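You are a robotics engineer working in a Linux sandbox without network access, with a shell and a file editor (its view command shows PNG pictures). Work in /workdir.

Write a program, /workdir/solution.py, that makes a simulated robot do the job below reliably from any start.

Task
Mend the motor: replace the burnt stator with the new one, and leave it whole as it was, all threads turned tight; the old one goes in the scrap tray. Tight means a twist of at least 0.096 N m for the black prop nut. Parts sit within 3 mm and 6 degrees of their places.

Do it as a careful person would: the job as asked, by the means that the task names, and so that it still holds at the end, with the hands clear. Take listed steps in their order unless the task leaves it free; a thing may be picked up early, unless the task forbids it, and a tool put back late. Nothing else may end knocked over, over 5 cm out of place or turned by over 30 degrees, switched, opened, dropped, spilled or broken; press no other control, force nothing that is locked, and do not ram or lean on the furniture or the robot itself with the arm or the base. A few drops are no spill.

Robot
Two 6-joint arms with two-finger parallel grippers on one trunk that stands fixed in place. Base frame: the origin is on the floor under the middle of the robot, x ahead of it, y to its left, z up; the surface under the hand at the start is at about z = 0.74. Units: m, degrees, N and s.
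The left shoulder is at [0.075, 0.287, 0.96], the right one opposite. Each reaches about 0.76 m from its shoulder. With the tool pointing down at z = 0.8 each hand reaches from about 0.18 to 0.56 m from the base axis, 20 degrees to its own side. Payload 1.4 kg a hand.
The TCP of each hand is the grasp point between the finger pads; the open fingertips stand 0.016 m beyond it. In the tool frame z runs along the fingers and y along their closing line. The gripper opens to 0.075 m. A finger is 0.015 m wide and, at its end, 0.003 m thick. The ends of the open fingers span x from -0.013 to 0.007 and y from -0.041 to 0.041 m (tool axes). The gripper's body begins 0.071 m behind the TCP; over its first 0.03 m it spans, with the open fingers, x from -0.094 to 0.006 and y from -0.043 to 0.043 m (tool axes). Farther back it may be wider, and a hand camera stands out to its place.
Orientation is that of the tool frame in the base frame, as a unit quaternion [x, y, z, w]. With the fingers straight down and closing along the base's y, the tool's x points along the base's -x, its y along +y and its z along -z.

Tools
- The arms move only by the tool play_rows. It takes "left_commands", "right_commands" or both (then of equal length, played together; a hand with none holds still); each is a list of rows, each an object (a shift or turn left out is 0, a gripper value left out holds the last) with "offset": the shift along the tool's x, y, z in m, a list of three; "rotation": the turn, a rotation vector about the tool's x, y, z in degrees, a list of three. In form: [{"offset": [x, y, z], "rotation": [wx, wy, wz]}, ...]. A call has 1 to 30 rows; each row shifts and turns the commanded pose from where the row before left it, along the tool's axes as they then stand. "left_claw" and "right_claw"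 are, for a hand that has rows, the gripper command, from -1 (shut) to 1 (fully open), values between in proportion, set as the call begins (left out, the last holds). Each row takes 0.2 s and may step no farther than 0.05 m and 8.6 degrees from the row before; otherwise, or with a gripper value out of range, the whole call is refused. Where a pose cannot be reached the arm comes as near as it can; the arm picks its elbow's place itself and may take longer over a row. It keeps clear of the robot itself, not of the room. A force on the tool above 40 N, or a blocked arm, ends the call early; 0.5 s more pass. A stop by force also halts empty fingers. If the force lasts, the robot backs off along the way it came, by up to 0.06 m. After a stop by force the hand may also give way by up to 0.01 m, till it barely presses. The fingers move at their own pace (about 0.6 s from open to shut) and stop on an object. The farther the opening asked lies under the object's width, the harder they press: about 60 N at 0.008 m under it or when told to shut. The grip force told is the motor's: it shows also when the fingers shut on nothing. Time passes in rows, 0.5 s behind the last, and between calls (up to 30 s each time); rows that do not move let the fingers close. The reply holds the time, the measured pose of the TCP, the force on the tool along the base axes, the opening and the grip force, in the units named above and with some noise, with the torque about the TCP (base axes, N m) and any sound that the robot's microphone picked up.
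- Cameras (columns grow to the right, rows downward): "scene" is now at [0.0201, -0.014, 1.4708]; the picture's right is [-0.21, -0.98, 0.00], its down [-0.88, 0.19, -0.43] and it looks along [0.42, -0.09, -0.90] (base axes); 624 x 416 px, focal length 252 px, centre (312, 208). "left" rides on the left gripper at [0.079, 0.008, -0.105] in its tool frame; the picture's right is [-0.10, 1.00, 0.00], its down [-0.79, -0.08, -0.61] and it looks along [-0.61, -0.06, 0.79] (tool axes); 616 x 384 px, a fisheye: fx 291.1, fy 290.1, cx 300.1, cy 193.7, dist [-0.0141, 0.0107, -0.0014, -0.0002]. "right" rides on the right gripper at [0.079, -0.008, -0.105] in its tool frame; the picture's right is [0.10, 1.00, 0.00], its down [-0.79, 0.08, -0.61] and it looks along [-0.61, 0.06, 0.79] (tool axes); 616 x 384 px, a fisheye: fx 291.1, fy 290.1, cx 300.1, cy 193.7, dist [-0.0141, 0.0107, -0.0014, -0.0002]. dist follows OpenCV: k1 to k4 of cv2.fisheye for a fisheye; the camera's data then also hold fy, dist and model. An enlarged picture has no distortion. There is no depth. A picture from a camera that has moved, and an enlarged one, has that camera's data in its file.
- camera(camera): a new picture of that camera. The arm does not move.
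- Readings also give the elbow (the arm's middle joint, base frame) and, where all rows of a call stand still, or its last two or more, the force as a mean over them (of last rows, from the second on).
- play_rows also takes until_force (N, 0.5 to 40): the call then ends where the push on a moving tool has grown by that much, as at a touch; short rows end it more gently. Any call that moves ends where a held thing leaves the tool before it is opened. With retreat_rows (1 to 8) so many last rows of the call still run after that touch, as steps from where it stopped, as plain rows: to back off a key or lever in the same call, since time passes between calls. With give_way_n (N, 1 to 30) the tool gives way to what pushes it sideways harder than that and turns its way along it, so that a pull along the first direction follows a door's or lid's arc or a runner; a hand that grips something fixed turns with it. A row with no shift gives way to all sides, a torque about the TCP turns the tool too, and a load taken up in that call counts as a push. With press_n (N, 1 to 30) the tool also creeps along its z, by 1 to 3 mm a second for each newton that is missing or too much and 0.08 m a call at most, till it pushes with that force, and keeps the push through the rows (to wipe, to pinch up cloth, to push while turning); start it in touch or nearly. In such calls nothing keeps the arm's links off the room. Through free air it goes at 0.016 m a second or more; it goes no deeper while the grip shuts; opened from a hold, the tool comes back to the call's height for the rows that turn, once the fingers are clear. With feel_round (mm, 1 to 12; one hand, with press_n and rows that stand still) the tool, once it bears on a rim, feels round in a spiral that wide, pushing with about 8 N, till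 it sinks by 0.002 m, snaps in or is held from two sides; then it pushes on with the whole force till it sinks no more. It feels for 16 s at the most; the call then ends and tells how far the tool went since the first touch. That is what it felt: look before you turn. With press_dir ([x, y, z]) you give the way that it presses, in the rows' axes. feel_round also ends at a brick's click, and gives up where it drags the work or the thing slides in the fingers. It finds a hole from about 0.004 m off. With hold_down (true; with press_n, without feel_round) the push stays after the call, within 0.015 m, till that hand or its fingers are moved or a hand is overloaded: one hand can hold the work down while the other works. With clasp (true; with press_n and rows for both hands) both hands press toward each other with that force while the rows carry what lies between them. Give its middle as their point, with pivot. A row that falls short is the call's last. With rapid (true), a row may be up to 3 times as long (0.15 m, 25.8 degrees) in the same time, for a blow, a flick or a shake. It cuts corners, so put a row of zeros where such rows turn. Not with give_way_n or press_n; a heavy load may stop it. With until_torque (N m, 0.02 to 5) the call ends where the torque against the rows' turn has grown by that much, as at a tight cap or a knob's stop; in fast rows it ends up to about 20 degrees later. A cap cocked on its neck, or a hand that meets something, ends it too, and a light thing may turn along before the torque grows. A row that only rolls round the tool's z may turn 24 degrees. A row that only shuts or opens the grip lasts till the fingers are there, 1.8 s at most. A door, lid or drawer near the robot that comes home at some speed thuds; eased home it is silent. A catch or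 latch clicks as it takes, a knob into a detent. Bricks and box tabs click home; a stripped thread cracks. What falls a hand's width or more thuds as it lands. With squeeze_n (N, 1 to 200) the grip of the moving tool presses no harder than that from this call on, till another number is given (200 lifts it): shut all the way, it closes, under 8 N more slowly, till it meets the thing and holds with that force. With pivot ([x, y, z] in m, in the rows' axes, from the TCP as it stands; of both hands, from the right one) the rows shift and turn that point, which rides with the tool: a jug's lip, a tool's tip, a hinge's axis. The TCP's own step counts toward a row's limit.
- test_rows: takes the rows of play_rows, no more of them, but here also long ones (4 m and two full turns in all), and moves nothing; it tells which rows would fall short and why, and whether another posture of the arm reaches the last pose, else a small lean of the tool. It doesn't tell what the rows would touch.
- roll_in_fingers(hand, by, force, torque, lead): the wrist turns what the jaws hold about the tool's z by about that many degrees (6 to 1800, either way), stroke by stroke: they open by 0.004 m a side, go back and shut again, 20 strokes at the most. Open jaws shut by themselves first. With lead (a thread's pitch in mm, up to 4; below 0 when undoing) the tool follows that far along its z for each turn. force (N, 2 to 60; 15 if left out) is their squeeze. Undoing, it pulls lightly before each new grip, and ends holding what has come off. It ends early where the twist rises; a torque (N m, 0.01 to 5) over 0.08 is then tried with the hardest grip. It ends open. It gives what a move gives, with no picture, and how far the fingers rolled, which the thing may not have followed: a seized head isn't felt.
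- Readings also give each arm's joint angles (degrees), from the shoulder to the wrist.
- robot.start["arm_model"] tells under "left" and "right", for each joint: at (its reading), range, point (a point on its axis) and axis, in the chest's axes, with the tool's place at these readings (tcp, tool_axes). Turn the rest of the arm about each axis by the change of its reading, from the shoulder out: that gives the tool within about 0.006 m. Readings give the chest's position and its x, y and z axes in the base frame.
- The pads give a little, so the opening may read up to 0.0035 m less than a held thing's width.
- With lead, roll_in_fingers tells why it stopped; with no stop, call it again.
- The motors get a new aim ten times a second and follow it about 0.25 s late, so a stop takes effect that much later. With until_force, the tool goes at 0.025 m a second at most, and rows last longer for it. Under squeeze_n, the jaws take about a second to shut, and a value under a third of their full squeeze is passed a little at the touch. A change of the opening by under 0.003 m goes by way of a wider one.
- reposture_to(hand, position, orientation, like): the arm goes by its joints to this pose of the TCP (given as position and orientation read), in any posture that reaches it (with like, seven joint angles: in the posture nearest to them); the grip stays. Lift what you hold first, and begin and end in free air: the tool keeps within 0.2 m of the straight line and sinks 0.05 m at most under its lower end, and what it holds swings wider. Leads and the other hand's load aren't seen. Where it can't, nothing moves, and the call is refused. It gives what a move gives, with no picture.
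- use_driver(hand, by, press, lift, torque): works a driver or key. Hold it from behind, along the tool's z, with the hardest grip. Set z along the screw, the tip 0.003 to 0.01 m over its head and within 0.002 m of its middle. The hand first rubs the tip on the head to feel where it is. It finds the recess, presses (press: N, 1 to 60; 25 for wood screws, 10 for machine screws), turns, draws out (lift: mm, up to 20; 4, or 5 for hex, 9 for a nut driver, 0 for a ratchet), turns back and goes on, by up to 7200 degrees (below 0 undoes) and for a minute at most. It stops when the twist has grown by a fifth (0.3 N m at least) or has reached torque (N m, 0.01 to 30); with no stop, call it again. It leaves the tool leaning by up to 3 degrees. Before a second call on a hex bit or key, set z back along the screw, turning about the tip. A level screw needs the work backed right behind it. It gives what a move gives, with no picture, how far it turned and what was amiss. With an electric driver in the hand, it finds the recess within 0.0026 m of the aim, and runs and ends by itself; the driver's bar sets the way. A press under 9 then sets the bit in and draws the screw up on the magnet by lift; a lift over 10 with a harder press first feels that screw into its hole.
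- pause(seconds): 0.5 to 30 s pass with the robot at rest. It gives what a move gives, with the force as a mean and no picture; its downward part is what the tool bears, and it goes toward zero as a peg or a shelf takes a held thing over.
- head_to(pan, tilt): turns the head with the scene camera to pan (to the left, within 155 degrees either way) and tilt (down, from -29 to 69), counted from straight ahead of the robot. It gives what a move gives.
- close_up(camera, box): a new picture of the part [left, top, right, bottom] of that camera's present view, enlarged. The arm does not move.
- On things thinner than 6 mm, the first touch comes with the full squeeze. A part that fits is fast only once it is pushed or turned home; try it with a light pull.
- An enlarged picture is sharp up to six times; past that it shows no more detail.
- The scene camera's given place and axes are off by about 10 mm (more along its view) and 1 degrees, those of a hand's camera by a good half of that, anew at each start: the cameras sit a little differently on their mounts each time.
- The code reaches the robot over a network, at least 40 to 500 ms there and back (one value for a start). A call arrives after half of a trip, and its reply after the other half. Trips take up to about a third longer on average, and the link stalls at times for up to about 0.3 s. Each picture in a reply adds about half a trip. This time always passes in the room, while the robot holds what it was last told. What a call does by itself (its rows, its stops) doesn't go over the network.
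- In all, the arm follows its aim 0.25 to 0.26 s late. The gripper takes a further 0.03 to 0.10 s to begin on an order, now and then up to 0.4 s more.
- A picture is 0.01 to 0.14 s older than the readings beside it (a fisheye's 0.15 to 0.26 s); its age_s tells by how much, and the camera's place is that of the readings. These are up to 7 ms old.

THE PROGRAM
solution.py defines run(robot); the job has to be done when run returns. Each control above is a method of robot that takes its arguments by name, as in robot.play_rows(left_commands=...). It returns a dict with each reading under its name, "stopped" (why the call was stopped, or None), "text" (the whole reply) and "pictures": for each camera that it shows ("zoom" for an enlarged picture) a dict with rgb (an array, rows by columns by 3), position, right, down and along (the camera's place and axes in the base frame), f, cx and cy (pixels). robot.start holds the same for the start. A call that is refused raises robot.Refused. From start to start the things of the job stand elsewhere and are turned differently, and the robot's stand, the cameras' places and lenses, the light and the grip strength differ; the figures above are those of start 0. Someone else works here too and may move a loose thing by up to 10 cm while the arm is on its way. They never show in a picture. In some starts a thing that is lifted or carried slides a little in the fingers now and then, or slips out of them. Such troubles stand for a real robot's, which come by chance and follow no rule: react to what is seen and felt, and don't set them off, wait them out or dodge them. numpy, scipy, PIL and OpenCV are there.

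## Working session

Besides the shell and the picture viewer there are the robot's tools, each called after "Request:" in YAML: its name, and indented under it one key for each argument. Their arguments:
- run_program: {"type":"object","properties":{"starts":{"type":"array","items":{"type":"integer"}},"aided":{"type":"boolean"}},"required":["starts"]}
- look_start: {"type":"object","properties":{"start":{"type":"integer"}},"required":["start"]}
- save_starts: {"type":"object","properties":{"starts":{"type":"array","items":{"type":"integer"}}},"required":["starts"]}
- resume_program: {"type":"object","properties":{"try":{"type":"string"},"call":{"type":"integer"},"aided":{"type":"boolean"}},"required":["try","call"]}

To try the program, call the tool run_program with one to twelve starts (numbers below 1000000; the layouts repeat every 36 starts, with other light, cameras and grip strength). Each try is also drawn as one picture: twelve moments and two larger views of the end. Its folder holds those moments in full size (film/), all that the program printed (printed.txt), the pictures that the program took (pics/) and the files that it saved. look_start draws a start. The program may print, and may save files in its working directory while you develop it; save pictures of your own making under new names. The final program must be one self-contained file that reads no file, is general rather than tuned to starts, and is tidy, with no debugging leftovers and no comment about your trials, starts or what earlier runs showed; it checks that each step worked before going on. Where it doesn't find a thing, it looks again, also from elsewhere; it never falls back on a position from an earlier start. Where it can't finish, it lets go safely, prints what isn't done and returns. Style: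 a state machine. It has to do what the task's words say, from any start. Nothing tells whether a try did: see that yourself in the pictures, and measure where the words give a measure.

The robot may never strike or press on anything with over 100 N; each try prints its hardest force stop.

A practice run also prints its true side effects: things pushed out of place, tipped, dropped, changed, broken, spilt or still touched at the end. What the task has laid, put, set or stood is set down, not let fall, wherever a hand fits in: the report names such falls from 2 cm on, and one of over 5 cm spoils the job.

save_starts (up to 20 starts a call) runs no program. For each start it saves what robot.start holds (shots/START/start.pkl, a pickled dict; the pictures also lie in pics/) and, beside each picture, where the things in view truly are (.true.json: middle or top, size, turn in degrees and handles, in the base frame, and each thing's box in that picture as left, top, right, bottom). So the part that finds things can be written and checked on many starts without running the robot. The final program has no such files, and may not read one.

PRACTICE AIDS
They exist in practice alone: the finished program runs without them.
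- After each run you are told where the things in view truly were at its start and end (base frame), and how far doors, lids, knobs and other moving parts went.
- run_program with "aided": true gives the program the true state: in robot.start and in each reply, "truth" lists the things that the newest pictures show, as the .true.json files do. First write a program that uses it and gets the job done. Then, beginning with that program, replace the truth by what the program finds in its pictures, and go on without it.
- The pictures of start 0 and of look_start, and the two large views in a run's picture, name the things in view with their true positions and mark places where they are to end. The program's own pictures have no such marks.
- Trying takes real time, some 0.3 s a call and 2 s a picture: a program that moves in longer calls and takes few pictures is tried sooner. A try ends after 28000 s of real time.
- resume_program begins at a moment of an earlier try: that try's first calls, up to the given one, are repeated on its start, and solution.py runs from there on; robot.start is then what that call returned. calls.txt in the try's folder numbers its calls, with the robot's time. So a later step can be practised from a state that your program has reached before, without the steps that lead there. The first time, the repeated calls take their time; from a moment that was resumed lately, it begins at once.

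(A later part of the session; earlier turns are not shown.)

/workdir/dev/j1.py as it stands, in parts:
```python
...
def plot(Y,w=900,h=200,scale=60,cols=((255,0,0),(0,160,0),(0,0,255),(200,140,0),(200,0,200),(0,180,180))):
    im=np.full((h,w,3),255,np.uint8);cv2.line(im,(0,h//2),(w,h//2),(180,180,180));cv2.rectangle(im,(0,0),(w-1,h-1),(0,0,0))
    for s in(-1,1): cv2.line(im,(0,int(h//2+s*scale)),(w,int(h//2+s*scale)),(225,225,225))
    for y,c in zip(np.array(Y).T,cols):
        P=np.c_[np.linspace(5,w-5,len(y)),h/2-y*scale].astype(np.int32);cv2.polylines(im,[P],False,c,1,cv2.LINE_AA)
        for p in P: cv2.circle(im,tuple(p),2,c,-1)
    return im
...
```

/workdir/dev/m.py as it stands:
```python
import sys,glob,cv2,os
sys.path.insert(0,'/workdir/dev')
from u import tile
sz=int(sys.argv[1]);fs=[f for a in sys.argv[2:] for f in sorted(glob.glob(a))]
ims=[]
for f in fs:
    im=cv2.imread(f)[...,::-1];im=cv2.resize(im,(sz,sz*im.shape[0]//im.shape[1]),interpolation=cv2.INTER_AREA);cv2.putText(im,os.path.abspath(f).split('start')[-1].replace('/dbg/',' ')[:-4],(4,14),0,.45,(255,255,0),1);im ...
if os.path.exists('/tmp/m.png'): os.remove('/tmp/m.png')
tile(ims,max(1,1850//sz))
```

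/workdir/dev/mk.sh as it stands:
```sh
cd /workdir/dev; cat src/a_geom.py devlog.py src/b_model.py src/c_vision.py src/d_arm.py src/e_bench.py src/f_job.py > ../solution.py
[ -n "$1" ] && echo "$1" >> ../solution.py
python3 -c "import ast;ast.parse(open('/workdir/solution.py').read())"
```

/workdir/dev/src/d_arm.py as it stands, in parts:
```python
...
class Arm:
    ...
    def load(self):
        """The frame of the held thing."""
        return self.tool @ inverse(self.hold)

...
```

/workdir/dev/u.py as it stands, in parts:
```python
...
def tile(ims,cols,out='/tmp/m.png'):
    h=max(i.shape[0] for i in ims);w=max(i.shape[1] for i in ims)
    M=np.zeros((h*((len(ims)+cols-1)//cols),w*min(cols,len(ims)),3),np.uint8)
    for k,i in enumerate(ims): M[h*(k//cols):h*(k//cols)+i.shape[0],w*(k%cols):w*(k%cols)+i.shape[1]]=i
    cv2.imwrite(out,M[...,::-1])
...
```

View /tmp/m.png

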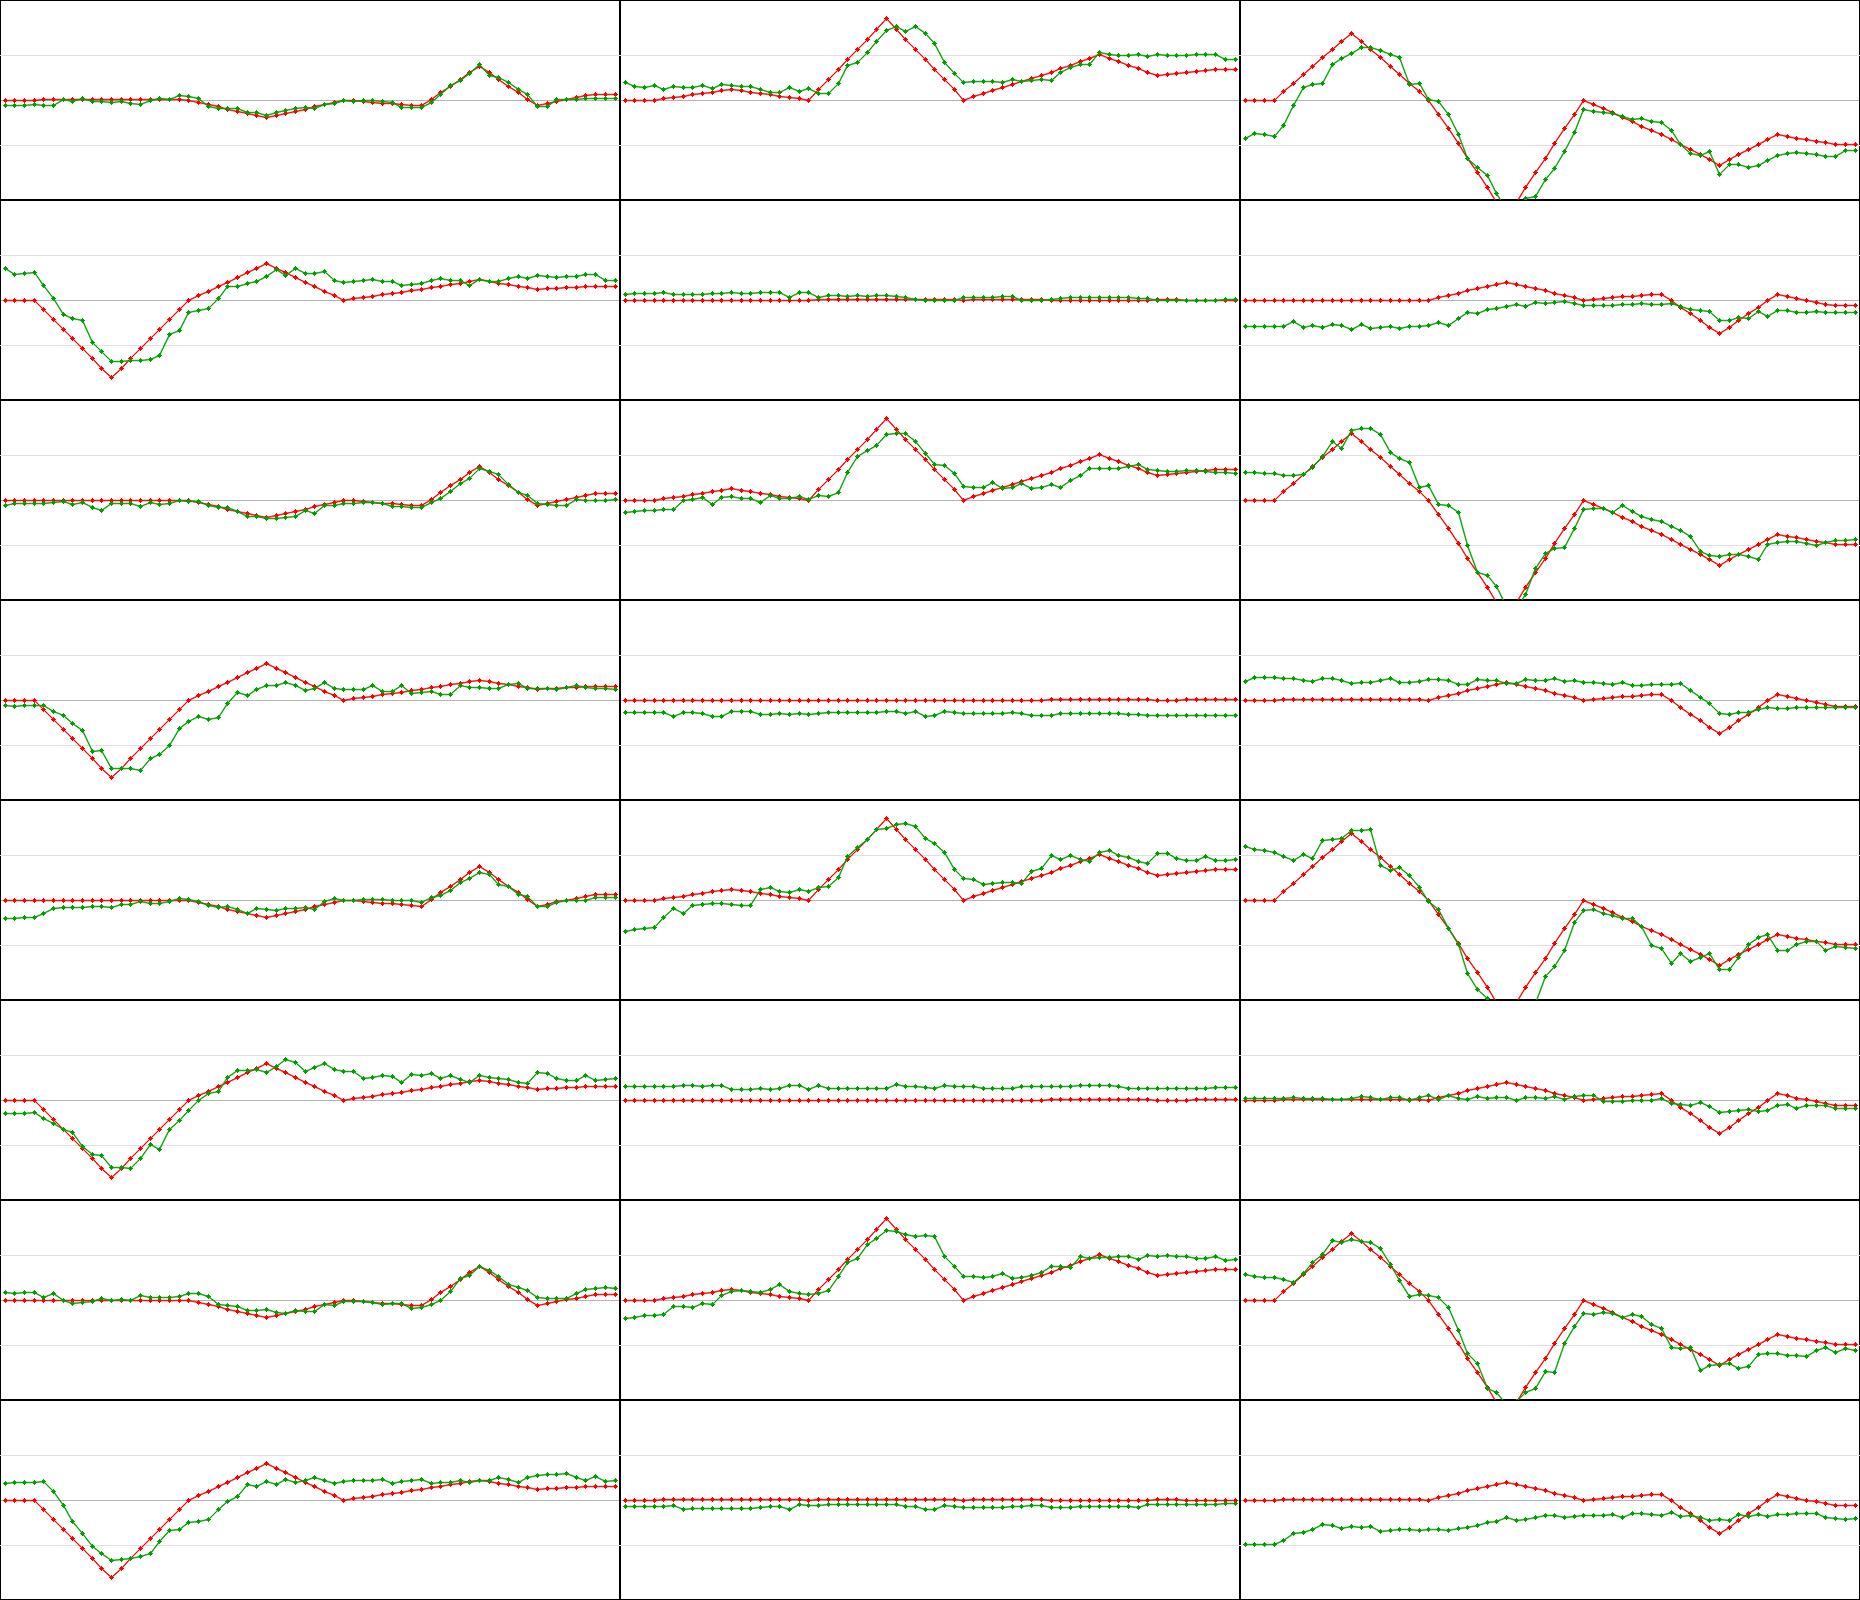

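```bash
cd /workdir/dev; cat > j2.py <<'EOF'
from j1 import *
ims=[]
for f in sorted(glob.glob('/workdir/runs/021*/D.pkl')):
    D=pickle.load(open(f,'rb'));a=np.array([d[1][:3,3] for d in D])*1000;r=np.array([d[2][:3,3] for d in D])*1000
    ims.append(plot(np.c_[r-a[0],a-a[0]],900,260,14,cols=((255,0,0),(0,160,0),(0,0,255),(255,190,190),(170,220,170),(190,190,255))))
    ims.append(plot([d[4] for d in D],500,260,40))
tile(ims,2)
EOF
rm -f /tmp/m.png; python3 j2.py
```

```text
(no output)
```

View /tmp/m.png

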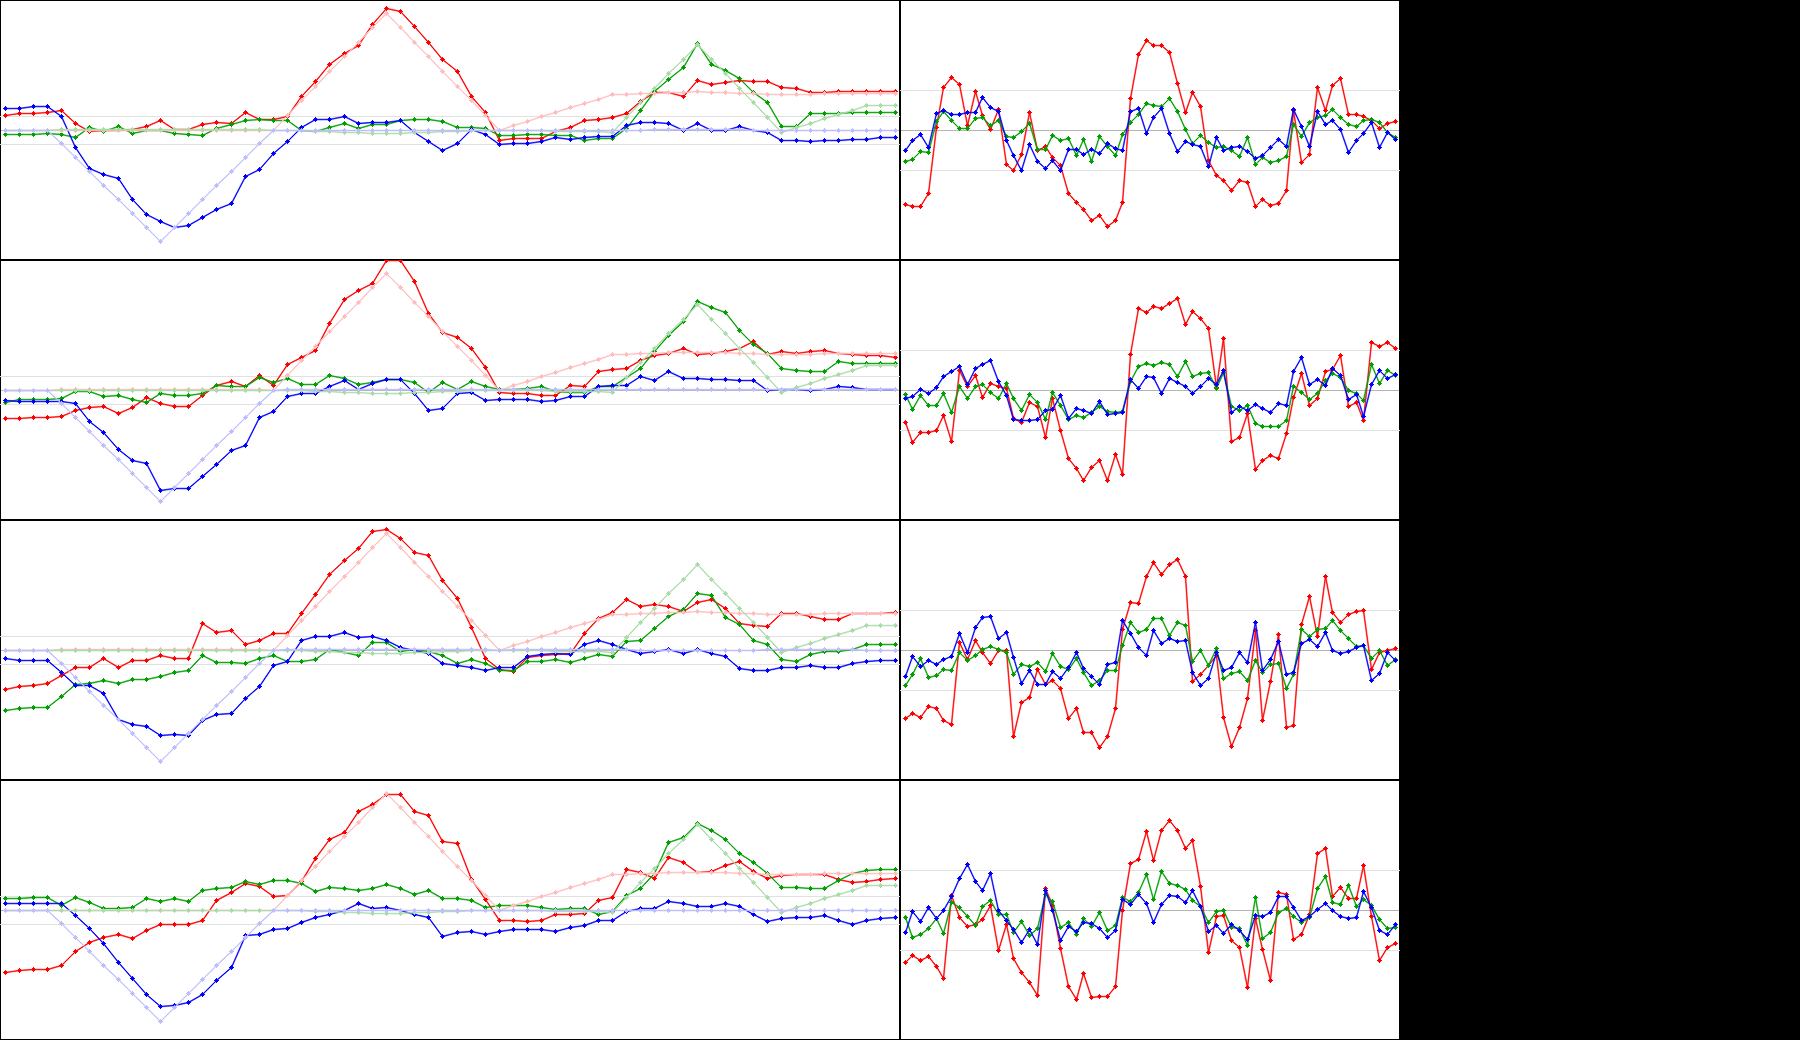

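```bash
cd /workdir/dev; sh mk.sh '
def run(robot):
    robot=Spy(robot);J=Job(robot);A=J.arms[0];J.arms[1].withdraw();rng=np.random.default_rng(int(abs(A.read[0,3])*1e4));E={}
    for trial in range(7):
      for mode in ("plain","dither","dither2","slow"):
        T=pose((.36+.06*rng.random(),-.25+.1*rng.random(),.895),tool_axes(rng.uniform(-30,70),rng.uniform(0,15)))
        way=[raised(T,.04),T]
        if mode=="dither": way+=[nudged(T,s*np.array([.0003,.0003,.0002,.002,.002,.002])) for s in (1,-1,1,-1,1,0)]
        if mode=="dither2": way+=[nudged(T,np.r_[np.array(d)*.0004,0,0,0]) for d in ((1,0,0),(0,1,1),(-1,0,0),(0,-1,-1),(1,0,0),(0,1,1),(-1,0,0),(0,0,0))]
        if mode=="slow": way=[raised(T,h) for h in (.04,.004,.003,.002,.0012,.0006,.0002,0)]
        A.drive(way);e=[(A.read-T)[:3,3]]
        for k in range(3):
            A.drive([pose(-.55*e[-1])@A.aim],rest=2);e.append((A.read-T)[:3,3])
        A.drive([raised(A.aim,-.003)],step=.0011,rest=2);e.append((A.read-raised(T,-.003))[:3,3])
        E.setdefault(mode,[]).append(e)
    for m,e in E.items():
        e=np.array(e)*1000;print(m,"xy rms",np.sqrt((e[...,:2]**2).sum(2).mean(0)).round(2),"z",np.sqrt((e[...,2]**2).mean(0)).round(2))
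'
```

```text
(no output)
```

Request:
run_program:
  starts: [17,6]
  aided: true

```text
start 17: the program ran to its end; ended at 250 s after 141 calls; force stops 0; side effects: none; picture: runs/022_start17/film.png
truly, at the start (base frame, m): motor test stand middle [0.537, -0.213, 0.798], turned 174.0 degrees; stator middle [0.408, -0.154, 0.748], turned 39.0 degrees; motor bell middle [0.537, -0.213, 0.805], turned 174.0 degrees; long propeller middle [0.537, -0.213, 0.821], turned -96.0 degrees; orange collar middle [0.537, -0.213, 0.83], turned 174.0 degrees; black prop nut middle [0.537, -0.213, 0.841], turned 174.0 degrees; red spinner middle [0.537, -0.213, 0.858], turned 174.0 degrees; burnt stator middle [0.537, -0.213, 0.794], turned 174.0 degrees; scrap top [0.608, -0.055, 0.744], turned -54.0 degrees; red motor arm middle [0.446, -0.505, 0.76], turned -45.0 degrees; silver motor arm middle [0.402, -0.549, 0.76], turned -45.0 degrees; scrap tray middle [0.608, -0.055, 0.752], turned -54.0 degrees; silver motor arm middle [0.358, -0.593, 0.76], turned -45.0 degrees
truly, at the end (base frame, m): motor test stand middle [0.537, -0.213, 0.798], turned 174.0 degrees; stator middle [0.408, -0.154, 0.748], turned 39.0 degrees; motor bell middle [0.537, -0.213, 0.805], turned 174.0 degrees; long propeller middle [0.537, -0.213, 0.821], turned -96.0 degrees; orange collar middle [0.537, -0.213, 0.83], turned 174.0 degrees; black prop nut middle [0.537, -0.213, 0.841], turned 174.0 degrees; red spinner middle [0.537, -0.213, 0.858], turned 174.0 degrees; burnt stator middle [0.537, -0.213, 0.794], turned 174.0 degrees; scrap top [0.608, -0.055, 0.744], turned -54.0 degrees; scrap tray middle [0.608, -0.055, 0.752], turned -54.0 degrees;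 red motor arm middle [0.446, -0.505, 0.76], turned -45.0 degrees; silver motor arm middle [0.402, -0.549, 0.76], turned -45.0 degrees; silver motor arm middle [0.358, -0.593, 0.76], turned -45.0 degrees
plain xy rms [1.94 1.49 0.88 0.95 0.74] z [1.25 0.56 0.28 0.52 1.01]
dither xy rms [1.88 1.47 1.06 0.72 0.69] z [0.88 0.55 0.58 0.61 1.2 ]
dither2 xy rms [2.03 1.6  0.97 0.5  0.95] z [0.72 0.24 0.47 0.27 1.08]
slow xy rms [1.5  1.25 0.85 0.67 0.66] z [1.92 0.65 0.46 0.72 0.52]

start 6: the program ran to its end; ended at 254 s after 141 calls; force stops 0; side effects: none; picture: runs/022_start6/film.png
truly, at the start (base frame, m): motor test stand middle [0.475, -0.211, 0.798], turned -173.0 degrees; stator middle [0.519, 0.037, 0.748], turned -133.0 degrees; motor bell middle [0.475, -0.211, 0.805], turned -173.0 degrees; long propeller middle [0.475, -0.211, 0.821], turned -83.0 degrees; orange collar middle [0.475, -0.211, 0.83], turned -173.0 degrees; black prop nut middle [0.475, -0.211, 0.841], turned -173.0 degrees; red spinner middle [0.475, -0.211, 0.858], turned -173.0 degrees; burnt stator middle [0.475, -0.211, 0.794], turned -173.0 degrees; scrap top [0.608, -0.047, 0.744], turned -170.0 degrees; red motor arm middle [0.41, -0.47, 0.76], turned -45.0 degrees; silver motor arm middle [0.367, -0.514, 0.76], turned -45.0 degrees; silver motor arm middle [0.323, -0.557, 0.76], turned -45.0 degrees; red motor arm middle [0.279, -0.601, 0.76], turned -45.0 degrees
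truly, at the end (base frame, m): motor test stand middle [0.475, -0.211, 0.798], turned -173.0 degrees; stator middle [0.519, 0.037, 0.748], turned -133.0 degrees; motor bell middle [0.475, -0.211, 0.805], turned -173.0 degrees; long propeller middle [0.475, -0.211, 0.821], turned -83.0 degrees; orange collar middle [0.475, -0.211, 0.83], turned -173.0 degrees; black prop nut middle [0.475, -0.211, 0.841], turned -173.0 degrees; red spinner middle [0.475, -0.211, 0.858], turned -173.0 degrees; burnt stator middle [0.475, -0.211, 0.794], turned -173.0 degrees; scrap top [0.608, -0.047, 0.744], turned -170.0 degrees; red motor arm middle [0.41, -0.47, 0.76], turned -45.0 degrees; scrap tray middle [0.608, -0.047, 0.752], turned -170.0 degrees; motor leaflet middle [0.72, -0.312, 0.873], turned -137.0 degrees; silver motor arm middle [0.367, -0.514, 0.76], turned -45.0 degrees; silver motor arm middle [0.323, -0.557, 0.76], turned -45.0 degrees; blue flight controller middle [0.509, -0.577, 0.744], turned -135.0 degrees; green canopy middle [0.46, -0.641, 0.75], turned -135.0 degrees
plain xy rms [1.87 1.32 1.02 0.57 0.69] z [2.01 0.41 0.31 0.41 1.01]
dither xy rms [2.34 1.57 0.96 0.68 0.71] z [0.8  0.42 0.51 0.32 1.05]
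dither2 xy rms [2.21 1.55 0.97 0.62 0.57] z [1.09 0.65 0.22 0.3  1.02]
slow xy rms [1.94 1.5  0.68 0.48 0.64] z [1.46 0.52 0.6  0.35 0.65]
```

```bash
cd /workdir/runs/020_start13; python3 /workdir/dev/m.py 460 'dbg/038*' 'dbg/042*' 'dbg/05[0-8]*spinner*' 'dbg/300*' 'dbg/304*' 'dbg/322*' 'dbg/347*' 'dbg/366*'
```

```text
(no output)
```

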